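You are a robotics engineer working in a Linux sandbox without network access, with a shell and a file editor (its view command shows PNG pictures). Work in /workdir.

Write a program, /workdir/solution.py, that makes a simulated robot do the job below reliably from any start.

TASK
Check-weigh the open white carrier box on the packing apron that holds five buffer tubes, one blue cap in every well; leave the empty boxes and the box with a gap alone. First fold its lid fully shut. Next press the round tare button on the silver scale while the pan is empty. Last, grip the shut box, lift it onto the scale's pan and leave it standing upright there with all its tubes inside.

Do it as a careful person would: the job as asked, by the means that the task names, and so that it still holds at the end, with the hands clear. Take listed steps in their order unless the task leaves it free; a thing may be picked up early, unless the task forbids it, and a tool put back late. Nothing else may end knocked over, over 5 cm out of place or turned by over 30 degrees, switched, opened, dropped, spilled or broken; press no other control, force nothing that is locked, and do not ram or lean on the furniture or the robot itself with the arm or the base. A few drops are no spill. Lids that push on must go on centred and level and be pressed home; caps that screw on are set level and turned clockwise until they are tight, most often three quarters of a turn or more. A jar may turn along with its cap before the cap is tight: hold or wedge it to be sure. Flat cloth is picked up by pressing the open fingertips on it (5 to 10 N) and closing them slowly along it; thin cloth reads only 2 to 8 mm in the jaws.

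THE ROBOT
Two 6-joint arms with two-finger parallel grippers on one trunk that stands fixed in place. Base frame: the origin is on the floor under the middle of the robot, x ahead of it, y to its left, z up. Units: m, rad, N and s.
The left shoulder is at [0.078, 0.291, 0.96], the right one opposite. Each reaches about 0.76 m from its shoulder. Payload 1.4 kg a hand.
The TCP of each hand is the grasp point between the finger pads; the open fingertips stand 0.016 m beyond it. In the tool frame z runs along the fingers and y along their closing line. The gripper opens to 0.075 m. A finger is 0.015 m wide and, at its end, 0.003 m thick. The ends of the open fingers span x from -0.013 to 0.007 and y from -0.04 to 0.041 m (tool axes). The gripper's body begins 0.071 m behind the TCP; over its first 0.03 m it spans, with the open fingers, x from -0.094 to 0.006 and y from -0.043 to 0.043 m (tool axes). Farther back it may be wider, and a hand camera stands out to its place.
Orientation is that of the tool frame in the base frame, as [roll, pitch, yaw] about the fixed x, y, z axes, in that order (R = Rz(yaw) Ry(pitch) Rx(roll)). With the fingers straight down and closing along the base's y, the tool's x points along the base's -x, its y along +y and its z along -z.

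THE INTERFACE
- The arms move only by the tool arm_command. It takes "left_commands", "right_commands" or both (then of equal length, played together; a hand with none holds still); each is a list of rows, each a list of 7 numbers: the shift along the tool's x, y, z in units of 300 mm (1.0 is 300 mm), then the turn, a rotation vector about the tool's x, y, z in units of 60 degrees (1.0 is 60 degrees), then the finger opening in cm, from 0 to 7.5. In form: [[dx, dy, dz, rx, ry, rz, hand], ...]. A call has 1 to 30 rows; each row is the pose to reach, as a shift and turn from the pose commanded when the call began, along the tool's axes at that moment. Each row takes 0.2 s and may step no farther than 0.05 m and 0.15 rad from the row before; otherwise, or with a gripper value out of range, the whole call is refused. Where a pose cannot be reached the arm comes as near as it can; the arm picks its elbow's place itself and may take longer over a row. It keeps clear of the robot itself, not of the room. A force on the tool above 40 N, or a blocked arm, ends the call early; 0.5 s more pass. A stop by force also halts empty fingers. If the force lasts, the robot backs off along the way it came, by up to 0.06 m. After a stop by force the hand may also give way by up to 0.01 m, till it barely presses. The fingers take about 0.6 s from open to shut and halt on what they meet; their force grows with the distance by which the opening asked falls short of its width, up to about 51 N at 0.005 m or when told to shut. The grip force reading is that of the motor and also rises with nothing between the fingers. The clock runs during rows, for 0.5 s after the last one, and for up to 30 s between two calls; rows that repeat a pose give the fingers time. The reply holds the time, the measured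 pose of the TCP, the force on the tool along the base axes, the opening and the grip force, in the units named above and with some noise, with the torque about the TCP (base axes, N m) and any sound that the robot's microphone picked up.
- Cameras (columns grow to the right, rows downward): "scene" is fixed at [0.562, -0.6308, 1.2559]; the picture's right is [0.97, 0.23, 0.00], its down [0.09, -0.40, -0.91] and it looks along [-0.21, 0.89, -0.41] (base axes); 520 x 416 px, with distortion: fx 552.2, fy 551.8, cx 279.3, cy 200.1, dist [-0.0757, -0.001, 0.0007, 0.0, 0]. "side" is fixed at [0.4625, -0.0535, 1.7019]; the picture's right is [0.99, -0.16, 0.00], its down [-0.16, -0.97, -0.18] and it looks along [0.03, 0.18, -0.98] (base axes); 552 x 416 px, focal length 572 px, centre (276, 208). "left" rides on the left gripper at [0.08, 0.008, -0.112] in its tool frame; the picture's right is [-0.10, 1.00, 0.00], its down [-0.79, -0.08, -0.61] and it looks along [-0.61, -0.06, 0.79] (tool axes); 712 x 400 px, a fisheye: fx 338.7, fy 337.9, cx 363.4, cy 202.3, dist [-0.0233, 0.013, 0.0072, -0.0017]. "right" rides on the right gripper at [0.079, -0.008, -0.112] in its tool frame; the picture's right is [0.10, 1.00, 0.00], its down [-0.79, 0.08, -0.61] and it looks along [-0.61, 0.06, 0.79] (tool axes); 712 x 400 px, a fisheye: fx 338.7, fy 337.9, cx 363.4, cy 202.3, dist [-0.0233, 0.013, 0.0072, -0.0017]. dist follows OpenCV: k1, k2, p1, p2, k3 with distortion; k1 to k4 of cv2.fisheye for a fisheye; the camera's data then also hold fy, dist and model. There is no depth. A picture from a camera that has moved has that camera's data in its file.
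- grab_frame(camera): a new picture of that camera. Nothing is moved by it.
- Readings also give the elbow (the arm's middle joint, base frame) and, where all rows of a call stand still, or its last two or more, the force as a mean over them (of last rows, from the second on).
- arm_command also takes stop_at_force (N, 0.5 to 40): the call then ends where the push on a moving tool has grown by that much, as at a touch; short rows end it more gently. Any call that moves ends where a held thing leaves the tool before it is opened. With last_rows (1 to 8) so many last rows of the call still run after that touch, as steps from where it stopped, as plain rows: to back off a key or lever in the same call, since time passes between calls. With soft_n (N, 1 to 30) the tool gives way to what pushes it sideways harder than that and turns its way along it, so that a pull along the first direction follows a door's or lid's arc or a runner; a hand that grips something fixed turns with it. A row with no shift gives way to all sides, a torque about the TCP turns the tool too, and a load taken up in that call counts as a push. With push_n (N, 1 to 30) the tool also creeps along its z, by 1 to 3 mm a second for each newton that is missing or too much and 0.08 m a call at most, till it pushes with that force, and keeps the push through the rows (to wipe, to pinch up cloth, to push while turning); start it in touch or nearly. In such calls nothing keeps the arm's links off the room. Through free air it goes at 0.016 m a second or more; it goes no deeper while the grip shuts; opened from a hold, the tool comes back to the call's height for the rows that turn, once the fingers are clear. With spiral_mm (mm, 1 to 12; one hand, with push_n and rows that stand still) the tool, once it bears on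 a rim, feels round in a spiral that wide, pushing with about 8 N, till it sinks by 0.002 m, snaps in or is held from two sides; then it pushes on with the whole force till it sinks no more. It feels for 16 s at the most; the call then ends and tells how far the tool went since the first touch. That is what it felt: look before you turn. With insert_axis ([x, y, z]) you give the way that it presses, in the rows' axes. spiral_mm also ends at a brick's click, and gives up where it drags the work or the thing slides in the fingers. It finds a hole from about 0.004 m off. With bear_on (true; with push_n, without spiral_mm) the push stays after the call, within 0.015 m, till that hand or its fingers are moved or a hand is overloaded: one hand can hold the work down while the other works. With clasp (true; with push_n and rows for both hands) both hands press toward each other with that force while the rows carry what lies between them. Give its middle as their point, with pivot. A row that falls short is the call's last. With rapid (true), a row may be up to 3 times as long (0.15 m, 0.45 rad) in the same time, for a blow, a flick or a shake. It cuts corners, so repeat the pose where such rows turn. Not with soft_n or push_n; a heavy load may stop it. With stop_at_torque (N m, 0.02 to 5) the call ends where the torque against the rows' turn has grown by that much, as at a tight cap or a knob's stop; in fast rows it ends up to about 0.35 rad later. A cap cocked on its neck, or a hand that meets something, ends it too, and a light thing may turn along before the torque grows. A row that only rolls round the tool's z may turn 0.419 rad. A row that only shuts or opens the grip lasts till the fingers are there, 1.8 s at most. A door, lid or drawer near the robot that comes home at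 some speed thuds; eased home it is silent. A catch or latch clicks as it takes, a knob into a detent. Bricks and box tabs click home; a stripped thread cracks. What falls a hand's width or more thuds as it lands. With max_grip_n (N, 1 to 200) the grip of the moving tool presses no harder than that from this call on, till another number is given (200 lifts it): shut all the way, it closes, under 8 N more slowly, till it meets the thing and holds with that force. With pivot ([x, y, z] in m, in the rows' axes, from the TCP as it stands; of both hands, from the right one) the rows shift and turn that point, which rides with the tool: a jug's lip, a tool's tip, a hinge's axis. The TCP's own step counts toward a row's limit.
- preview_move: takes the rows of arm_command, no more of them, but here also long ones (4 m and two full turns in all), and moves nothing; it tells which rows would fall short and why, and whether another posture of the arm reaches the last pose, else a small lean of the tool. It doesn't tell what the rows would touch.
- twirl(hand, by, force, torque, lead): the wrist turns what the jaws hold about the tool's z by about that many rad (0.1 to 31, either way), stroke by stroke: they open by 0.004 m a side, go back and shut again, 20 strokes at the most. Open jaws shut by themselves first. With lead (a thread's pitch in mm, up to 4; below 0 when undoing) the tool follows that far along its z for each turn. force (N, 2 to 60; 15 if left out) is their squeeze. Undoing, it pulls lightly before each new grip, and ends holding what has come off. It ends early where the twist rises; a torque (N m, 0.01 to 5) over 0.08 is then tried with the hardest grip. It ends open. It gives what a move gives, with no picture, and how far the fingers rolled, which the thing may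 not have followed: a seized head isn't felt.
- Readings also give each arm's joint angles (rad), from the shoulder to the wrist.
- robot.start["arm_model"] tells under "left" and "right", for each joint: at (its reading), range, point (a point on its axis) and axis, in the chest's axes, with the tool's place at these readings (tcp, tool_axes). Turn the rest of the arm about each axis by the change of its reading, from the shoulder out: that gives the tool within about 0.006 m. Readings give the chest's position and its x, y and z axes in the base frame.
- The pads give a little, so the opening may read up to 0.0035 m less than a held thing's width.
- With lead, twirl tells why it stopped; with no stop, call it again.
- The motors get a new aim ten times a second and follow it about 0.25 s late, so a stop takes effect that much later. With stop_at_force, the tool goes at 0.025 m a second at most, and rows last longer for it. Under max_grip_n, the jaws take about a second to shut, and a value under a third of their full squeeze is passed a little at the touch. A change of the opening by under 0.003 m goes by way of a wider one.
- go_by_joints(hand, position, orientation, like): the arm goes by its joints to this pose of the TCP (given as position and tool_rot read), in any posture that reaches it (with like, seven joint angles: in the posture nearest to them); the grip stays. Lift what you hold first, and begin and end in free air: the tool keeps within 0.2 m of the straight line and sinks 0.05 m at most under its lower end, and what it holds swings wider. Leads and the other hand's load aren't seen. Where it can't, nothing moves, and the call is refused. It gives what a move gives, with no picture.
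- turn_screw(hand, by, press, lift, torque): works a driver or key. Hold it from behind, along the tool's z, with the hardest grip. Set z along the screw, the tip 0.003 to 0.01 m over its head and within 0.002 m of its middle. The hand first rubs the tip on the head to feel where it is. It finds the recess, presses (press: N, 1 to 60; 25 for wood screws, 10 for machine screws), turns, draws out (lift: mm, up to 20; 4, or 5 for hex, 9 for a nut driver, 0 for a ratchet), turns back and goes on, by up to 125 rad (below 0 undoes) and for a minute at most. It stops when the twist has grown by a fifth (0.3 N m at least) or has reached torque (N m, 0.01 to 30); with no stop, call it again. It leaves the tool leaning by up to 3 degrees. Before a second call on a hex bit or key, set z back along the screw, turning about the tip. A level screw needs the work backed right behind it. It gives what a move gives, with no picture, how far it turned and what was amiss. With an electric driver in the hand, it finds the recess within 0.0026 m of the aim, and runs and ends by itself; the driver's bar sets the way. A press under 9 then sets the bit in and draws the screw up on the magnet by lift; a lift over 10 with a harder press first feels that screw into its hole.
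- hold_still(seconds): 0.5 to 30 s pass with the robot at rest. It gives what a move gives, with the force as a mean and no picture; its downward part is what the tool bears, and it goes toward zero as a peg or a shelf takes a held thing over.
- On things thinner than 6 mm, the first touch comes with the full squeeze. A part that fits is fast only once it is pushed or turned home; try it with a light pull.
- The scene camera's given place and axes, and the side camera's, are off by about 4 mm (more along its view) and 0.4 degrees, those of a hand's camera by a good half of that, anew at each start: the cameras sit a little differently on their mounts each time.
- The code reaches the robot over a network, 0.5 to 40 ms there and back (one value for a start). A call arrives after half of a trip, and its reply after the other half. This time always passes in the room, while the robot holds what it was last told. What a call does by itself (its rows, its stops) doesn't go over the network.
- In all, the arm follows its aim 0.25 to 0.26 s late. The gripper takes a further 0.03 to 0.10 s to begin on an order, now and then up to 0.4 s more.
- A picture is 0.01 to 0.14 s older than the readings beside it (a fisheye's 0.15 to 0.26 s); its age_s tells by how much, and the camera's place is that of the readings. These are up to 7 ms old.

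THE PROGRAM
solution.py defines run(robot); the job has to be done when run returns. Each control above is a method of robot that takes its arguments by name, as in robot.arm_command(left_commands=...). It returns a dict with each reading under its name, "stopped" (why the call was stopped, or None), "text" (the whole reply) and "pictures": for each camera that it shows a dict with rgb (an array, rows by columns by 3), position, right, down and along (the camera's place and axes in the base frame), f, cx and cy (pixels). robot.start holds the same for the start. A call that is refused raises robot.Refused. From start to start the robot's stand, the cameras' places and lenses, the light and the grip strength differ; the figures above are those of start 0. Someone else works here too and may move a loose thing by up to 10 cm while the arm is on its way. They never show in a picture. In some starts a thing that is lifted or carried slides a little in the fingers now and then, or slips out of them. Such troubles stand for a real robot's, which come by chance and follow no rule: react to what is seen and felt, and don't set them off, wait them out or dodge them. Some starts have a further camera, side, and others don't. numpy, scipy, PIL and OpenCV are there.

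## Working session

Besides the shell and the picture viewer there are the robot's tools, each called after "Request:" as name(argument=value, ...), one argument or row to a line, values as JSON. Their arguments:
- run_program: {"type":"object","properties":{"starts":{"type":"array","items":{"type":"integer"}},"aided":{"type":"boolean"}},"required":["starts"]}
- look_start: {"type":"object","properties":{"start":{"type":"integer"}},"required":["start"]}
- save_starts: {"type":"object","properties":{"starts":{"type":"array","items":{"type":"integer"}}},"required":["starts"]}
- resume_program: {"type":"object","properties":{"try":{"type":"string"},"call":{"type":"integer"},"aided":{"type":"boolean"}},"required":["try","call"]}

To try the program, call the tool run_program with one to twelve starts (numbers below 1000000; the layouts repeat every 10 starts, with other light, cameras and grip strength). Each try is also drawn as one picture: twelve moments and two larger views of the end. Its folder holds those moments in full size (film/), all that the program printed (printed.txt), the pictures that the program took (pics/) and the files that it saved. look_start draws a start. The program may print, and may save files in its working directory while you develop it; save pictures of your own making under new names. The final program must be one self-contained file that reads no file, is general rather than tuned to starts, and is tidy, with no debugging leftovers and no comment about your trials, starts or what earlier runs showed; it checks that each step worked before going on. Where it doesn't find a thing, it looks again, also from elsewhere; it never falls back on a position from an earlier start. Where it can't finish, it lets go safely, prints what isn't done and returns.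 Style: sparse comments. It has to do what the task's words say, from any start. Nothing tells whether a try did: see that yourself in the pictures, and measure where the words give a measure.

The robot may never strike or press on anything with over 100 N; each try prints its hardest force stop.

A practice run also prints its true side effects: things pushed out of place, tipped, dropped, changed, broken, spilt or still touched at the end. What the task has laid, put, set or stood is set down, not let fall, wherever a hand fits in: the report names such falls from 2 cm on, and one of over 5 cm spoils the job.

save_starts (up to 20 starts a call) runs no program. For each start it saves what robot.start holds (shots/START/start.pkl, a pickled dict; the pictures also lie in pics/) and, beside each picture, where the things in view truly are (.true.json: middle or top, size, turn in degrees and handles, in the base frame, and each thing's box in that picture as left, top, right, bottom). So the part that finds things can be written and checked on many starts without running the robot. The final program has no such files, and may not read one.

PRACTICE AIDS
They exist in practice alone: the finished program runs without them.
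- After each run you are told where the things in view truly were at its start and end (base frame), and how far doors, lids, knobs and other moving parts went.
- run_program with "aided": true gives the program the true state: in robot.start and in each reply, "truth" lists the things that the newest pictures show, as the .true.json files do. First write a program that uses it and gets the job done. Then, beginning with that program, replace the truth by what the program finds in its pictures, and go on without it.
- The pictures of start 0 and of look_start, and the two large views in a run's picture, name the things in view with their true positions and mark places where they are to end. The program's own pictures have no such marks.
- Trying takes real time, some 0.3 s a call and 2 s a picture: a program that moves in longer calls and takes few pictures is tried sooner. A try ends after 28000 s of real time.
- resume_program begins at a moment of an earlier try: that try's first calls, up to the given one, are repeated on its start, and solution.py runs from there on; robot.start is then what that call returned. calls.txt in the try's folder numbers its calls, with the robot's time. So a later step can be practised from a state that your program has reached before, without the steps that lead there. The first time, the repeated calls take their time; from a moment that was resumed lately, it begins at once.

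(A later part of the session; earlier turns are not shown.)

```bash
cd /workdir && ls && wc -l solution.py && cat dev/build.sh && cat solution.py | sed -n 1,420p
```

```text
__pycache__
dev
pics
runs
shots
solution.py
src
start0
1166 solution.py
#!/bin/sh
cd /workdir
if [ "$1" = final ]; then cat src/[a-h]_*.py | grep -v '#dev$' > solution.py; else cat src/[a-h]_*.py dev/rec.py > solution.py; fi
python -m py_compile solution.py
"""Check-weighs the full carrier box: folds its lid shut, tares the scale and stands the box on the pan.

Box and scale are found by fitting their edges in the hand cameras' pictures, and fitted anew before every touch.
Lengths are in metres, named angles in degrees.
"""
from functools import lru_cache
from itertools import product

import cv2
import numpy as np
from scipy.ndimage import map_coordinates, median_filter
from scipy.spatial.transform import Rotation

BENCH = 0.82
BOX_L, BOX_W, BOX_H = 0.080, 0.022, 0.051
LID_W, FLAP_W = 0.0217, 0.0095
CAP_PITCH, CAP_R, CAP_DEPTH = 0.015, 0.0063, 0.002
STRIPE_Z, STRIPE_L, STRIPE_W = -0.0232, 0.064, 0.003
SCALE_H, SCALE_L, SCALE_W, SCALE_CORNER = 0.018, 0.155, 0.140, 0.019
BUTTON, BUTTON_R = np.array([-0.058, -0.045, 0.003]), 0.009
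DISPLAY, DISPLAY_HALF = np.array([-0.0585, 0.0, 0.0]), (0.012, 0.0295)
PAN = np.array([0.018, 0.0, 0.0])
UP = np.array([0.0, 0.0, 1.0])


def rot(v):
    return cv2.Rodrigues(np.asarray(v, float))[0]


def rotvec(R):
    return Rotation.from_matrix(R).as_rotvec()


def turn_z(deg):
    return rot([0, 0, np.radians(deg)])


def heading(v):
    return np.degrees(np.arctan2(v[1], v[0]))


def wrap(deg, period=360.0):
    return (deg + period / 2) % period - period / 2


def norm(v):
    return float(np.linalg.norm(v))


def tool_axes(yaw, tilt):
    """Fingers down, swung by tilt toward the heading yaw, closing level."""
    return turn_z(yaw) @ rot([0, -np.radians(tilt), 0]) @ np.diag([-1.0, 1.0, -1.0])


class Pose:
    def __init__(self, p, R):
        self.p, self.R = np.array(p, float), np.array(R, float)

    def __call__(self, points):
        return np.asarray(points, float) @ self.R.T + self.p

    def __mul__(self, other):
        return Pose(self(other.p), self.R @ other.R)

    def inverse(self):
        return Pose(-self.R.T @ self.p, self.R.T)

    def nudged(self, x):
        return Pose(self.p + x[:3], rot(x[3:6]) @ self.R)

    def toward(self, other):
        return np.r_[other.p - self.p, rotvec(other.R @ self.R.T)]

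    def moved(self, shift):
        return Pose(self.p + shift, self.R)

    @property
    def yaw(self):
        return heading(self.R[:, 0])

    @property
    def lean(self):
        return np.degrees(np.arccos(np.clip(self.R[2, 2], -1, 1)))


class View:
    """One picture with its camera."""

    def __init__(self, picture):
        self.data = picture
        self.eye = np.array(picture["position"], float)
        axes = np.array([picture[k] for k in ("right", "down", "along")], float)
        self.axes = Rotation.from_matrix(axes).as_matrix()
        self.rgb = np.asarray(picture["rgb"], np.float32)
        self.logs = np.log(cv2.GaussianBlur(self.rgb, (0, 0), 0.7) + 25.0)
        self.gray = self.logs.mean(2)
        self.slope = np.hypot(*np.gradient(blur(self.gray, 0.7)))
        self.blue = self.logs[..., 2] - self.logs[..., :2].mean(2)
        self.free = np.ones(self.gray.shape, np.float32)

    def project(self, points):
        c = self.data
        X = (np.asarray(points, float) - self.eye) @ self.axes.T
        k = c.get("dist", np.zeros(5))
        if c.get("model") == "fisheye":
            r = np.maximum(np.hypot(X[..., 0], X[..., 1]), 1e-9)
            a = np.arctan2(r, X[..., 2])
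            s = np.minimum(a, 1.3) ** 2
            g = a * (1 + s * (k[0] + s * (k[1] + s * (k[2] + s * k[3])))) / r
            x, y = X[..., 0] * g, X[..., 1] * g
        else:
            depth = np.maximum(X[..., 2], 1e-3)
            x, y = X[..., 0] / depth, X[..., 1] / depth
            s = np.minimum(x * x + y * y, 1.0)
            g = 1 + s * (k[0] + s * (k[1] + s * k[4]))
            x, y = (x * g + 2 * k[2] * x * y + k[3] * (s + 2 * x * x),
                    y * g + 2 * k[3] * x * y + k[2] * (s + 2 * y * y))
        return np.stack([c["cx"] + c["f"] * x, c["cy"] + c.get("fy", c["f"]) * y], -1)

    @staticmethod
    def sample(image, uv, outside=np.nan):
        return map_coordinates(image, [uv[..., 1], uv[..., 0]], order=1, cval=outside)

    def at(self, image, points, outside=np.nan):
        return self.sample(image, self.project(points), outside)

    def plan(self, z, low, high, cell):
        """Pixel maps that show the level z from straight above; rows run along x."""
        x, y = np.meshgrid(np.arange(low[0], high[0], cell), np.arange(low[1], high[1], cell), indexing="ij")
        points = np.stack([x, y, np.full_like(x, z)], -1)
        return points, self.project(points).astype(np.float32)


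def warp(image, uv):
    return cv2.remap(image, uv[..., 0], uv[..., 1], cv2.INTER_LINEAR, borderMode=cv2.BORDER_REPLICATE)


def blur(image, sigma):
    return cv2.GaussianBlur(image, (0, 0), sigma)


def shifted(image, d):
    M = np.float32([[1, 0, -d[1]], [0, 1, -d[0]]])
    return cv2.warpAffine(image, M, image.shape[::-1], borderMode=cv2.BORDER_REPLICATE)


def cap_rows(view, low, high, count=3):
    """Likeliest places of five blue caps in a row, as poses of the box's mouth."""
    cell = 0.002
    points, uv = view.plan(BENCH + BOX_H - CAP_DEPTH, low, high, cell)
    seen = view.sample(view.free, uv, 0.0).astype(np.float32)
    blue, gray = warp(view.blue, uv), warp(view.gray, uv)
    blue = blur(blue - np.median(blue[seen > 0.5]) if seen.any() else blue, 1.2)
    red = warp(view.logs[..., 0] - view.logs[..., 1], uv)
    lavender = blue - 2 * np.maximum(-blur(red, 1.2) - 0.05, 0)
    gray = blur(gray, 0.8)
    best = np.full(blue.shape, -9.0, np.float32)
    best_yaw = np.zeros(blue.shape)
    for yaw in range(-90, 90, 5):
        along = turn_z(yaw)[:2, 0] / cell
        across = turn_z(yaw)[:2, 1] / cell
        for scale in (0.88, 1.0, 1.13):
            side = np.maximum(shifted(lavender, across * 0.014 * scale), shifted(lavender, -across * 0.014 * scale))
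            walls = (shifted(gray, across * 0.008 * scale) + shifted(gray, -across * 0.008 * scale)) / 2
            cap = (np.minimum(lavender - np.maximum(side, 0), 0.15) + 0.1 * np.clip(gray - walls, -0.5, 0.5)) * seen
            caps = np.array([shifted(cap, along * k * CAP_PITCH * scale) for k in range(-2, 3)])
            beyond = sum(np.maximum(shifted(lavender, along * k * CAP_PITCH * scale), 0) for k in (-3.2, 3.2))
            score = (caps.min(0) + caps.mean(0)) / 2 - 0.3 * beyond
            best_yaw[score > best] = yaw
            best = np.maximum(best, score)
    found = []
    for _ in range(count):
        i, j = np.unravel_index(best.argmax(), best.shape)
        found.append(Pose(points[i, j] + CAP_DEPTH * UP, turn_z(best_yaw[i, j])))
        cv2.circle(best, (int(j), int(i)), int(0.03 / cell), -9.0, -1)
    return found


class Outline:
    """Short pieces of a model's edges.

    A sign of +1 says that it is brighter toward `side`, 0 leaves that open. A piece shows if one of its faces does
    and no screen hides it. Screens are panels of the carton, each given by two points of its cross-section.
    """

    SAMPLES = np.linspace(-0.5, 0.5, 5)

    def __init__(self, screens=()):
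        self.pieces, self.blanks, self.screens = [], [], screens

    def line(self, a, b, side, sign=0, piece=0.009, faces=(UP, UP)):
        a, b = np.array(a, float), np.array(b, float)
        n = max(1, round(norm(b - a) / piece))
        for k in range(n):
            t = 0.06 + 0.88 * (k + 0.5 + 0.8 * self.SAMPLES) / n
            self.pieces.append((a + t[:, None] * (b - a), [side] * len(t), sign, faces))

    def arc(self, centre, radius, sign, pieces=6, start=0.0, sweep=2 * np.pi):
        for k in range(pieces):
            a = start + sweep * (k + 0.5 + 0.8 * self.SAMPLES) / pieces
            out = np.stack([np.cos(a), np.sin(a), 0 * a], -1)
            self.pieces.append((centre + radius * out, out, sign, (UP, UP)))

    def blank(self, middle, u, v, normal):
        grid = square(1.0, 0.25, 0.0)[:, :2]
        self.blanks.append((middle + grid @ np.array([u, v]), normal))

    def done(self):
        self.points, self.sides, self.signs, self.faces = map(np.array, zip(*self.pieces))
        return self

    def facing(self, eyes):
        """Which pieces show to eyes at these places in the model's frame."""
        middles = self.points[:, 2]
        rays = np.asarray(eyes)[..., None, :] - middles
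        rays /= np.linalg.norm(rays, axis=-1, keepdims=True)
        shown = (rays[..., None, :] * self.faces).sum(-1).max(-1) > 0.05
        for a, b in self.screens:
            normal = np.cross((1, 0, 0), b - a)
            way = (a - middles) @ normal / (rays @ normal + 1e-12)
            hit = middles + way[..., None] * rays
            share = (hit - a) @ (b - a) / norm(b - a) ** 2
            shown &= ~((way > 0.001) & (abs(share - 0.5) < 0.5) & (abs(hit[..., 0]) < BOX_L / 2))
        return shown


class Fit:
    """A model's pose in a picture, and a score from 0 to 1 for how well its edges and blank faces are borne out."""

    def __init__(self, view, outline, pose, support, weight):
        self.pose = pose
        self.score = float(support.sum() / max(weight.sum(), 1))
        eye = pose.inverse()(view.eye)
        for points, normal in outline.blanks:
            ray = eye - points.mean(0)
            if ray @ normal > 0.15 * norm(ray):
                free = view.at(view.free, pose(points), 0.0) > 0.9
                plain = view.at(view.slope, pose(points), 1.0)[free] < 0.025
                self.score *= (plain.sum() + 0.7 * 5) / (len(plain) + 5)


def best_fit(view, outline, guesses, shift_sd, turn_sd):
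    fits = (fit_outline(view, outline, pose, shift_sd, turn_sd) for pose in guesses)
    return max(fits, key=lambda fit: fit.score, default=None)


class EdgeMap:
    """Tells quickly where a picture has an edge of a given direction within `spread` pixels."""

    BINS = 12

    def __init__(self, view, spread):
        self.view = view
        gy, gx = np.gradient(blur(view.gray, 0.7))
        clear = cv2.erode(view.free, np.ones((3, 3), np.uint8))
        near = cv2.getStructuringElement(cv2.MORPH_ELLIPSE, (2 * spread + 1, 2 * spread + 1))
        self.maps = []
        for a in np.arange(self.BINS) * np.pi / self.BINS:
            across, along = abs(gy * np.cos(a) - gx * np.sin(a)), abs(gx * np.cos(a) + gy * np.sin(a))
            edge = np.clip((across - 2 * along - 0.004) / 0.025, 0, 1).astype(np.float32) * clear
            self.maps.append(np.maximum(blur(cv2.dilate(blur(edge, 0.8), near), 1.0), 0.3 * (1 - view.free)))
        self.maps = np.array(self.maps)
        self.busy = blur(np.clip((view.slope - 0.012) / 0.03, 0, 1), 2.0) * clear

    def along(self, outline, origins, R):
        uv = self.view.project(origins[:, None, None] + outline.points[:, [0, -1]] @ R.T)
        d, (u, v) = uv[:, :, 1] - uv[:, :, 0], np.moveaxis(uv.mean(2).round().astype(int), -1, 0)
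        k = np.round(np.arctan2(d[..., 1], d[..., 0]) * self.BINS / np.pi).astype(int) % self.BINS
        rows, cols = self.busy.shape
        inside = (u >= 0) & (u < cols) & (v >= 0) & (v < rows)
        facing = outline.facing((self.view.eye - origins) @ R)
        return (np.where(inside, self.maps[k, v % rows, u % cols], 0.2) * facing).sum(1) / np.maximum(facing.sum(1), 1)

    def clutter(self, points):
        return self.view.at(self.busy, points, 0.5).mean(-1)


def edge_profiles(view, outline, pose, reach):
    """Brightness slope across each piece of the outline, over offsets of up to `reach` pixels."""
    uv = view.project(pose(outline.points))
    tangent = np.gradient(uv, axis=1)
    normal = np.stack([-tangent[..., 1], tangent[..., 0]], -1)
    normal /= np.maximum(np.linalg.norm(normal, axis=-1, keepdims=True), 1e-9)
    toward = view.project(pose(outline.points + 1e-3 * outline.sides)) - uv
    normal *= np.where((normal * toward).sum(-1, keepdims=True) < 0, -1, 1)
    offsets = np.arange(-reach - 1, reach + 1.01, 0.5)
    where = uv[:, :, None] + normal[:, :, None] * offsets[:, None]
    values = view.sample(view.gray, where).mean(1)
    slope = np.nan_to_num(values[:, 4:] - values[:, :-4])
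    free = view.sample(view.free, where, 0.0).min(1)[:, 2:-2] > 0.9
    facing = outline.facing(pose.inverse()(view.eye))
    slope *= free * facing[:, None]
    signs = outline.signs[:, None]
    strength = np.where(signs == 0, np.abs(slope), np.maximum(slope * signs, 0))
    return uv, normal, offsets[2:-2], strength, facing * (0.3 + 0.7 * free[:, free.shape[1] // 2])


def clarity(slope, faint=0.012, plain=0.072):
    return np.clip((slope - faint) / (plain - faint), 0, 1)


def fit_outline(view, outline, guess, shift_sd, turn_sd):
    """Moves a model till its edges lie on those of the picture. The guess's spreads are along its own axes."""
    pose, axes = guess, np.kron(np.eye(2), guess.R)
    prior = axes / np.r_[np.broadcast_to(shift_sd, 3), np.radians(np.broadcast_to(turn_sd, 3))] ** 2 @ axes.T
    for reach in (7, 5, 4, 3, 2, 2, 2):
        uv, normal, offsets, strength, weight = edge_profiles(view, outline, pose, reach)
        peak = (np.sqrt(strength) * np.exp(-0.5 * (offsets / reach) ** 2)).argmax(1)
        rows = np.arange(len(peak))
        for _ in range(3):
            peak = np.clip(peak, 1, len(offsets) - 2)
            peak = peak + np.array([strength[rows, peak + k] for k in (-1, 0, 1)]).argmax(0) - 1
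        inside = (peak > 0) & (peak < len(offsets) - 1)
        peak = np.clip(peak, 1, len(offsets) - 2)
        a, b, c = (strength[rows, peak + k] for k in (-1, 0, 1))
        target = offsets[peak] + 0.25 * np.clip((c - a) / np.maximum(2 * b - a - c, 1e-6), -1, 1)
        trust = clarity(b) * inside
        steps = np.diag([1e-4] * 3 + [1e-3] * 3)
        J = np.stack([((view.project(pose.nudged(s)(outline.points)) - uv) * normal).sum(-1).mean(1) / s.sum()
                      for s in steps], 1)
        away = guess.toward(pose)
        x, scale = np.zeros(6), float(reach)
        for _ in range(6):
            w = trust / (1 + ((target - J @ x) / scale) ** 2) ** 2 / (0.3 * reach) ** 2
            x = np.linalg.solve(J.T @ (J * w[:, None]) + prior, J.T @ (w * target) - prior @ away)
            scale = max(0.7 * scale, 0.4 * reach)
        pose = pose.nudged(x)
    support = clarity(b, 0.009, 0.03) * inside * np.exp(-0.5 * ((target - J @ x) / 0.8) ** 2)
    return Fit(view, outline, pose, support, weight)


@lru_cache(None)
def box_outline(lid):
    """Edges of the carton's walls, stripe, lid and caps, with the lid at this angle.

    Origin: middle of the mouth; y points toward the hinge.
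    """
    a, b, h = BOX_L / 2, BOX_W / 2, BOX_H
    hinge, front, length = np.array([0, b, 0]), np.array([0, -b, 0]), np.array([a, 0, 0])
    swung = rot([-np.radians(lid), 0, 0])
    brim, outside = hinge + swung @ (0, -LID_W, 0), swung @ UP
    lip = brim - FLAP_W * outside
    o = Outline([(hinge, brim), (brim, lip), (front, front - h * UP), (hinge, hinge - h * UP)])
    for s in (-1, 1):
        end, flank = np.array([s, 0, 0]), np.array([0, s, 0])
        o.line((s * a, -b, -h), (s * a, b, -h), -UP, faces=(end, end))
        o.line((-a, s * b, -h), (a, s * b, -h), -UP, faces=(flank, flank))
        for t in (-1, 1):
            o.line((s * a, t * b, -h), (s * a, t * b, 0), (s, t, 0), faces=(end, (0, t, 0)))
        z, slanted = STRIPE_Z + s * STRIPE_W / 2, (0, -0.3, 0)
        o.line((-STRIPE_L / 2, -b, z), (STRIPE_L / 2, -b, z), s * UP, 1, 0.016, (slanted, slanted))
        o.line(hinge + s * length, brim + s * length, end, piece=0.006, faces=(UP, end))
        o.blank(s * length - h / 2 * UP, (0, b - 0.004, 0), (0, 0, h / 2 - 0.005), end)
        if lid > 5:
            i, j = a - 0.0006, b - 0.0006
            o.line((s * i, -j, 0), (s * i, j, 0), end, 1, 0.005)
        if lid > 25:
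            o.line((-i, s * j, 0), (i, s * j, 0), flank, 1)
    o.line(brim - length, brim + length, brim - hinge)
    if lid < 25:
        o.blank((hinge + brim) / 2, 0.8 * length, 0.25 * (brim - hinge), outside)
    if lid < 70:
        o.line(hinge - length, hinge + length, hinge, faces=(outside, (0, 1, 0)))
    if lid > 25:
        o.line(lip - 0.9 * length, lip + 0.9 * length, -outside)
        for k in range(-2, 3):
            o.arc(np.array([k * CAP_PITCH, 0, -CAP_DEPTH]), CAP_R, -1)
    return o.done()


def cap_blues(view, box):
    """How much bluer than the carton's end wall each of the five wells is."""
    spots = np.array([[x, y, -CAP_DEPTH] for x in (-0.002, 0, 0.002) for y in (-0.002, 0, 0.002)])
    wells = [np.median(view.at(view.blue, box(spots + (k * CAP_PITCH, 0, 0)), 0.0)) for k in range(-2, 3)]
    end = np.sign(box.inverse()(view.eye)[0]) * BOX_L / 2
    wall = view.at(view.blue, box([[end, y, -0.006] for y in np.linspace(-0.006, 0.006, 5)]), 0.0)
    return np.array(wells) - np.median(wall)


def lid_gap(view, box):
    """The lid's angle in degrees, up to about 45, from the dark wedge under it at the near end."""
    angles, radii = np.meshgrid(np.arange(-30, 55, 0.5), np.linspace(0.012, 0.018, 7))
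    end = np.full_like(radii, np.sign(box.inverse()(view.eye)[0]) * BOX_L / 2)
    turns = np.radians(angles)
    points = box(np.stack([end, BOX_W / 2 - radii * np.cos(turns), radii * np.sin(turns)], -1))
    gray, blue = view.at(view.gray, points, 0.0), view.at(view.blue, points, 0.0)
    wall = angles < -15
    darker, bluer = np.median(gray[wall]) - gray, blue - np.median(blue[wall])
    inside = np.maximum((darker - 0.08) / 0.35, (bluer - 0.15) / 0.1 * (darker > -0.05))
    return float(0.5 * np.clip(inside, 0, 1).mean(0).sum())


def lid_angle(view, box):
    """The lid's angle in degrees, as seen from well above the box."""
    def evidence(lid):
        strength, weight = edge_profiles(view, box_outline(lid), box, 1)[3:]
        return (clarity(strength.max(1)) - 0.5 * (weight > 0.5)).sum()

    lid = max(range(0, 131, 5), key=evidence)
    return lid if lid >= 50 else lid_gap(view, box)


def stripe_blue(view, box):
    """How much bluer than the front wall the stripe on it is."""
    xs, zs = np.meshgrid(np.linspace(-0.027, 0.027, 15), STRIPE_Z + np.linspace(-0.012, 0.012, 25))
    blue = np.median(view.at(view.blue, box(np.stack([xs, np.full_like(xs, -BOX_W / 2), zs], -1)), 0.0), 1)
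    return float(blue[8:-8].max() - np.median(blue))


def top_offset(view, box):
    """How much higher than at this pose the shut box stands, by the seam that ends its plain end wall."""
    ys, zs = np.meshgrid(np.linspace(-0.006, 0.006, 25), np.arange(-0.042, 0.02, 0.0003))
    end = np.full_like(ys, np.sign(box.inverse()(view.eye)[0]) * BOX_L / 2)
    slopes = np.gradient(view.at(view.gray, box(np.stack([end, ys, zs], -1)), 0.0), axis=0)
    rough = np.sqrt(((slopes - median_filter(slopes, (15, 1))) ** 2).mean(1))
    return float(zs[np.argmax(rough > max(0.016, 4 * np.percentile(rough, 30))), 0] + 0.001)


def likely_poses(view, outline, origins, rotations, apart, count):
    """Where the outline meets most edges, among the given origins and rotations."""
```

```bash
cd /workdir && sed -n 420,800p solution.py
```

```text
    """Where the outline meets most edges, among the given origins and rotations."""
    edges = EdgeMap(view, 3)
    pixels, parts = view.project(origins), np.array_split(origins, len(origins) // 2000 + 1)
    trials = []
    for R in rotations:
        score = np.concatenate([edges.along(outline, part, R) for part in parts])
        for _ in range(count):
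            best = score.argmax()
            trials.append((score[best], Pose(origins[best], R)))
            score[np.linalg.norm(pixels - pixels[best], axis=1) < apart] = 0
    return [pose for _, pose in sorted(trials, key=lambda t: -t[0])[:count]]


def square(reach, step, levels):
    span = np.arange(-round(reach / step), round(reach / step) + 1) * step
    return np.stack(np.meshgrid(span, span, levels), -1).reshape(-1, 3)


def search(view, outline, guess, reach, shift_sd=0.008, turn_sd=4.0):
    """The best fit of an outline within reach of the guess, across the line of sight."""
    distance = norm(guess.p - view.eye)
    sight = (guess.p - view.eye) / distance
    side = np.cross(sight, UP) / norm(np.cross(sight, UP))
    origins = guess.p + square(reach, 0.003, (-0.008, 0, 0.008)) @ np.array([side, np.cross(sight, side), sight])
    starts = likely_poses(view, outline, origins, [guess.R], 0.006 * view.data["f"] / distance, 4)
    return best_fit(view, outline, [guess] + starts, shift_sd, turn_sd)


def scan(view, outline, former, reach):
    """The best fit of an outline that may have been moved and turned on the bench since its former pose."""
    origins = former.p + square(reach, 0.004, (-0.012, 0.006, 0.024))
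    starts = likely_poses(view, outline, origins, [turn_z(former.yaw + turn) for turn in range(-40, 41, 8)], 8, 12)
    return best_fit(view, outline, starts, 0.012, 4.0)


def fit_box(view, guess, lid, reach, shift_sd=0.008, turn_sd=4.0):
    """The best fit of the box near the guess, and its lid's angle, which only views from well above renew."""
    fit = search(view, box_outline(5 * round(lid / 5)), guess, reach, shift_sd, turn_sd)
    eye = fit.pose.inverse()(view.eye)
    near_end = fit.pose((np.sign(eye[0]) * BOX_L / 2, 0, 0))
    if eye[2] < 0.25 * norm(eye) or view.at(view.free, [near_end], 0.0)[0] < 0.9:
        return fit, lid
    outline = box_outline(5 * round(lid_angle(view, fit.pose) / 5))
    fit = max(fit, search(view, outline, guess, reach, shift_sd, turn_sd), key=lambda fit: fit.score)
    return fit, lid_angle(view, fit.pose)


def fingertip_in(view, near):
    """Where the dark, upward-pointing fingertip ends in a hand camera's picture, or None."""
    fine, half = 4, 15
    rows, cols = np.mgrid[-half:half:1 / fine, -half:half:1 / fine]
    patch = view.sample(view.rgb.mean(2), np.stack([cols + near[0], rows + near[1]], -1))
    dark, ground = np.percentile(patch[-4 * fine:], 8), np.percentile(patch[:12 * fine], 30)
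    if not ground - dark > 25:
        return None
    labels = cv2.connectedComponents((patch < (dark + ground) / 2).astype(np.uint8))[1]
    ys, xs = np.nonzero(labels == np.bincount(labels[-1][labels[-1] > 0]).argmax())
    depth = (ys - ys.min()) / fine
    neck = xs[(depth >= 2) & (depth < 5)]
    if ys.min() < 2 * fine or not neck.size or not 3 < np.ptp(neck) / fine < 13:
        return None
    return near + np.array([neck.mean(), ys.min()]) / fine - half


def mount_shift(view, tool, opening):
    """How far the camera sits from where it is said to, in tool axes, judged by the open fingertips."""
    tips = tool([[0.007, s * (opening / 2 + 0.0017), 0.016] for s in (-1, 1)])
    expected = view.project(tips)
    seen = [fingertip_in(view, uv) for uv in expected]
    if any(uv is None for uv in seen):
        return None
    J = np.stack([(view.project(tips - 1e-4 * axis) - expected).ravel() / 1e-4 for axis in tool.R.T], 1)
    error = (np.array(seen) - expected).ravel()
    shift = np.linalg.lstsq(J, error, rcond=None)[0]
    return shift if norm(J @ shift - error) < 2.5 and norm(shift) < 0.009 else None


def mask_gripper(view, tool, opening):
    """Marks the part of a hand camera's picture that the gripper hides."""
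    end = [(0.007, 0, 0.016), (0.007, 0.002, 0.016), (-0.005, 0, 0.016), (-0.005, 0.002, 0.016)]
    waist = [(0.007, 0, -0.011), (0.007, 0.007, -0.011), (-0.028, 0, -0.011)]
    root = [(0.007, 0.023, -0.043), (0.007, 0.025, -0.066), (0.007, 0, -0.07), (-0.06, 0, -0.06)]
    finger = [np.array(part) + (0, opening / 2, 0) for part in (end + waist, waist + root)]
    parts = [part * (1, s, 1) for s in (-1, 1) for part in finger]
    parts.append([(0.007, y, z) for y in (-0.055, 0, 0.055) for z in (-0.061, -0.11)])
    hidden = np.zeros(view.gray.shape, np.uint8)
    for part in parts:
        cv2.fillConvexPoly(hidden, cv2.convexHull(view.project(tool(part)).round().astype(np.int32)), 1)
    view.free = 1 - cv2.dilate(hidden, np.ones((7, 7), np.uint8)).astype(np.float32)


@lru_cache(None)
def scale_outline(bare=False):
    """Edges of the scale's top, display and button. Origin: middle of the top; x points away from the display."""
    o = Outline()
    if bare:
        o.blank(np.array([0.008, 0, 0]), (0.036, 0, 0), (0, 0.05, 0), UP)
    a, b, r = SCALE_L / 2 - 0.001, SCALE_W / 2 - 0.001, SCALE_CORNER
    for s in (-1, 1):
        o.line((s * a, r - b, 0), (s * a, b - r, 0), (s, 0, 0), piece=0.016)
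        o.line((r - a, s * b, 0), (a - r, s * b, 0), (0, s, 0), piece=0.016)
        for t in (-1, 1):
            start = np.arctan2(t, s) - np.pi / 4
            o.arc(np.array([s * (a - r), t * (b - r), 0]), r, 0, 2, start, np.pi / 2)
    a, b = DISPLAY_HALF
    for s in (-1, 1):
        o.line(DISPLAY + (s * a, -b, 0), DISPLAY + (s * a, b, 0), (s, 0, 0))
        o.line(DISPLAY + (-a, s * b, 0), DISPLAY + (a, s * b, 0), (0, s, 0), piece=0.006)
    o.arc(BUTTON - 0.001 * UP, BUTTON_R, 1, 12)
    return o.done()


def dark_discs(view, low, high, count):
    """Likeliest places of the scale's dark button."""
    cell = 0.0015
    points, uv = view.plan(BENCH + SCALE_H + BUTTON[2], low, high, cell)
    gray = blur(warp(view.gray, uv), 1.0)
    seen = cv2.erode((view.sample(view.free, uv, 0.0) > 0.9).astype(np.uint8), np.ones((11, 11), np.uint8))

    def ring(radius):
        return np.array([shifted(gray, turn_z(a)[:2, 0] * radius / cell) for a in range(0, 360, 30)])

    contrast = np.sort(ring(1.4 * BUTTON_R), 0)[2] - np.sort(ring(0.65 * BUTTON_R), 0)[-2]
    contrast = blur(contrast, 1.0) * seen
    found = []
    for _ in range(count):
        i, j = np.unravel_index(contrast.argmax(), contrast.shape)
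        if contrast[i, j] > 0.03:
            found.append(points[i, j])
        cv2.circle(contrast, (int(j), int(i)), int(0.015 / cell), 0.0, -1)
    return found


def find_scale(view, low, high):
    """The best fit of the scale with its button in the given area, or None."""
    outline, edges = scale_outline(bare=True), EdgeMap(view, 3)
    blank = outline.blanks[0][0][::2]
    guesses = []
    for button in dark_discs(view, low, high, 6):
        buttons = view.eye + (button - view.eye) * np.array([[0.88], [0.94], [1.0], [1.06], [1.13]])
        trials = []
        for yaw in range(-180, 180, 4):
            R = turn_z(yaw)
            origins = buttons - R @ BUTTON
            score = edges.along(outline, origins, R) - edges.clutter(origins[:, None] + blank @ R.T)
            trials.append((score.max(), Pose(origins[score.argmax()], R)))
        for _ in range(2):
            guesses.append(max(trials, key=lambda t: t[0]))
            trials = [t for t in trials if abs(wrap(t[1].yaw - guesses[-1][1].yaw)) > 15]
    guesses.sort(key=lambda t: -t[0])
    return best_fit(view, outline, [pose for _, pose in guesses[:4]], 0.015, 4.0)


class Chain:
    """The arm's kinematics, for telling beforehand what it can reach."""

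    LIVE = [0, 1, 3, 4, 5, 6]

    def __init__(self, start, side):
        model = start["arm_model"][side]
        self.at, self.range, self.point, self.axis = (
            np.array(model[k], float)[self.LIVE] for k in ("at", "range", "point", "axis"))
        self.axis /= np.linalg.norm(self.axis, axis=1)[:, None]
        self.point += start["chest position"]
        axes = Rotation.from_matrix(np.array(model["tool_axes"]).T).as_matrix()
        self.tool = Pose(np.add(model["tcp"], start["chest position"]), axes)

    def forward(self, q):
        link, axes, points = Pose(np.zeros(3), np.eye(3)), [], []
        for axis, point, angle in zip(self.axis, self.point, q - self.at):
            axes.append(link.R @ axis)
            points.append(link(point))
            R = rot(axis * angle)
            link = link * Pose(point - R @ point, R)
        tool = link * self.tool
        return tool, np.vstack([np.cross(axes, tool.p - np.array(points)).T, np.transpose(axes)])

    def solve(self, pose, margin=0.0):
        """Joint angles for a pose, or None if it is out of reach."""
        low, high = self.range[:, 0] + margin, self.range[:, 1] - margin
        weights = np.array([1, 1, 1, 0.2, 0.2, 0.2])
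        q = np.array([0.4, 0.8, 1.0, 1.0, 1.57, 0.2])
        for _ in range(40):
            tool, J = self.forward(q)
            error = weights * tool.toward(pose)
            if norm(error) < 2e-5:
                return q
            J = J * weights[:, None]
            step = np.linalg.solve(J.T @ J + 1e-5 * np.eye(6), J.T @ error)
            q = np.clip(q + step * min(1, 0.3 / np.abs(step).max()), low, high)
        return None


# How far each joint stops short of its aim (rad), turning either way.
LAG_BACK = np.array([-0.004, -0.015, -0.008, -0.005, -0.006, -0.004])
LAG_FORTH = np.array([0.003, 0.010, 0.007, 0.007, 0.007, 0.004])
TIP = np.array([0.007, 0.0, 0.016])


class Setback(Exception):
    """A step didn't go as planned; it can be tried again after a fresh look."""


class Hand:
    """One arm. `slant` is the turn from the tool's read orientation to its true one, as level things show it."""

    def __init__(self, robot, side, readings):
        self.robot, self.side, self.readings = robot, side, readings
        self.out = 1 if side == "left" else -1
        self.chain = Chain(robot.start, side)
        self.aim = self.read
        self.grip = self.opening
        self.slant = np.eye(3)
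        self.shifts = []

    @property
    def read(self):
        angles = self.readings[self.side + "_tool_rot"]
        return Pose(self.readings[self.side + "_position"], Rotation.from_euler("xyz", angles).as_matrix())

    @property
    def pose(self):
        return Pose(self.read.p, self.slant @ self.read.R)

    @property
    def opening(self):
        return self.readings[self.side + "_opening"]

    def holds(self, width):
        return self.grip < width and abs(self.opening - width) < 0.005

    def reaches(self, poses, bend):
        """Whether it reaches all poses with the elbow bent at least so far; near a straight elbow the arm sways."""
        angles = (self.chain.solve(Pose(pose.p, self.slant.T @ pose.R), 0.1) for pose in poses)
        return all(q is not None and q[2] > bend for q in angles)

    def send(self, aim, step=0.03, hold=0, **options):
        shift, turn = self.aim.R.T @ (aim.p - self.aim.p), rotvec(self.aim.R.T @ aim.R)
        first, last = self.chain.solve(self.aim), self.chain.solve(aim)
        swing = 0 if first is None or last is None else abs(last - first)[:3].max()
        n = int(np.clip(np.ceil(max(norm(shift) / step, norm(turn) / 0.11, swing / 0.06)), 1, 30 - hold))
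        grip = float(np.clip(100 * self.grip, 0, 7.5))
        rows = [[*(shift * k / n / 0.3).tolist(), *(turn * k / n / np.radians(60)).tolist(), grip]
                for k in [*range(1, n + 1), *[n] * hold]]
        reply = self.robot.arm_command(**{self.side + "_commands": rows}, **options)
        self.readings.update(reply)
        fell_short = any("out of reach" in key for key in reply)
        self.aim = self.read if reply["stopped"] or fell_short else aim
        if reply["stopped"]:
            raise Setback("the %s hand was stopped: %s" % (self.side, reply["stopped"]))
        return reply

    def go(self, goal, **options):
        """Moves to the goal, aiming each joint past it by the lag that its friction will leave."""
        goal = Pose(goal.p, self.slant.T @ goal.R)
        now, aimed, wanted = (self.chain.solve(pose) for pose in (self.read, self.aim, goal))
        if wanted is None:
            raise Setback("the %s hand can't reach that far" % self.side)
        if now is None or aimed is None:
            return self.send(goal, **options)
        way, lag = wanted - now, aimed - now
        moving = np.where(way > 0, np.maximum(lag, LAG_FORTH), np.minimum(lag, LAG_BACK))
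        lag += (moving - lag) * np.clip(abs(way) / 0.006, 0, 1)
        lag = np.clip(lag, 2 * LAG_BACK, 2 * LAG_FORTH)
        return self.send(goal.nudged(self.chain.forward(wanted)[1] @ lag), **options)

    def settle(self, goal, within=0.002, tries=3):
        for _ in range(tries):
            if norm(goal.p - self.read.p) < within:
                break
            self.go(goal, step=0.004)

    def set_grip(self, opening, hold=1, **options):
        self.grip = opening
        self.send(self.aim, hold=hold, **options)

    def push_down(self, depth):
        return self.send(self.aim.moved(-depth * UP), step=0.004)

    def rise(self, z, step=0.02):
        if self.read.p[2] < z - 0.003:
            self.send(self.aim.moved((z + 0.005 - self.aim.p[2]) * UP), step=step)

    def come_to_rest(self):
        for _ in range(8):
            former = self.read
            self.readings.update(self.robot.hold_still(seconds=0.5))
            if norm(self.read.p - former.p) < 0.001:
                return

    def look(self):
        self.come_to_rest()
        view, tool = View(self.robot.grab_frame(camera=self.side)["pictures"][self.side]), self.read
        if self.opening > 0.07 and len(self.shifts) < 5:
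            shift = mount_shift(view, tool, self.opening)
            if shift is not None:
                self.shifts.append(shift)
        if self.shifts:
            view.eye += tool.R @ np.median(self.shifts, 0)
        mask_gripper(view, tool, self.opening)
        view.eye = tool.p + self.slant @ (view.eye - tool.p)
        view.axes = view.axes @ self.slant.T
        return view

    def level_by(self, thing):
        """Puts the seen lean of a level thing down to the wrist, and gives the thing's pose without it."""
        R = turn_z(thing.yaw) @ thing.R.T
        self.slant = R @ self.slant
        return Pose(self.read.p + R @ (thing.p - self.read.p), turn_z(thing.yaw))


def tip_at(point, R):
    return Pose(point - R @ TIP, R)


CLEAR = BENCH + 0.13
WIDE = 0.075
OPEN_LID, TUCK_LID, SHUT_LID = 120, 42, 2.0
GRIP_DEPTH, GRIP_FORCE, CARRY_GAP, MOST_SLIDE = 0.022, 15, 0.012, 0.008
CREEP = 0.004  # the soft arm gives forward by this much as it bears down
EASY_BEND, LEAST_BEND = 0.75, 0.55
# Fingertip places (y, z) in the box's frame. The path rises at first, so that friction helps the lid over its top.
SWING = [(0.038, 0.001), (0.031, 0.006), (0.024, 0.011), (0.019, 0.014), (0.014, 0.015), (0.009, 0.015),
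         (0.006, 0.014), (0.004, 0.012), (0.002, 0.010), (0.001, 0.008)]
LOOKOUTS = [(0.40, 0.14, 20), (0.43, 0.03, 25), (0.42, 0.25, 20), (0.33, 0.14, 15), (0.49, 0.14, 30)]
FOOT = np.array([0.0, 0.0, -BOX_H])


def facing_away(box):
    """The box's pose turned, if need be, so that its x points away from the robot."""
    return Pose(box.p, turn_z(wrap(box.yaw, 180)))


def hinge_side(box):
    """1 with the hinge on the robot's left, -1 with it on the right."""
    return np.sign(facing_away(box).R[:, 1] @ box.R[:, 1])


def turned_round(box):
    return Pose(box.p, box.R @ turn_z(180))


def is_full(view, box):
    blues = cap_blues(view, box)
    return blues.min() > max(0.08, 0.55 * np.median(blues))


def grasp(box, x, z, tilt):
    away = facing_away(box)
    return Pose(away([x, 0, z]), tool_axes(away.yaw, tilt))


def grasps(boxes, tilt):
    """The poses that a hand must reach to take or leave the box at these places."""
    return [grasp(box, 0.01, z, tilt) for box in boxes for z in (-GRIP_DEPTH, 0.04)]


def area_ahead(view):
    return (0.33, view.eye[1] - 0.3), (0.76, view.eye[1] + 0.3)


class Job:
    def __init__(self, robot):
        readings = dict(robot.start)
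        self.hands = self.left, self.right = Hand(robot, "left", readings), Hand(robot, "right", readings)
        self.box = self.scale = self.held = None
        self.lid = OPEN_LID
        self.box_known = self.scale_known = self.front_known = self.tared = self.handed_over = False
        self.searches = {"box": 0, "scale": 0}

    def other(self, hand):
        return self.right if hand is self.left else self.left

    def choose(self, hands, options, poses_for):
        """The first option, and a hand for it, whose poses are all within reach. Parks the other hand."""
        for bend, option, hand in product((EASY_BEND, LEAST_BEND), options, hands):
            if hand.reaches(poses_for(hand, option), bend):
                self.park(self.other(hand))
                return hand, option
        self.box_known = self.scale_known = False
        raise Setback("it is out of reach")
```

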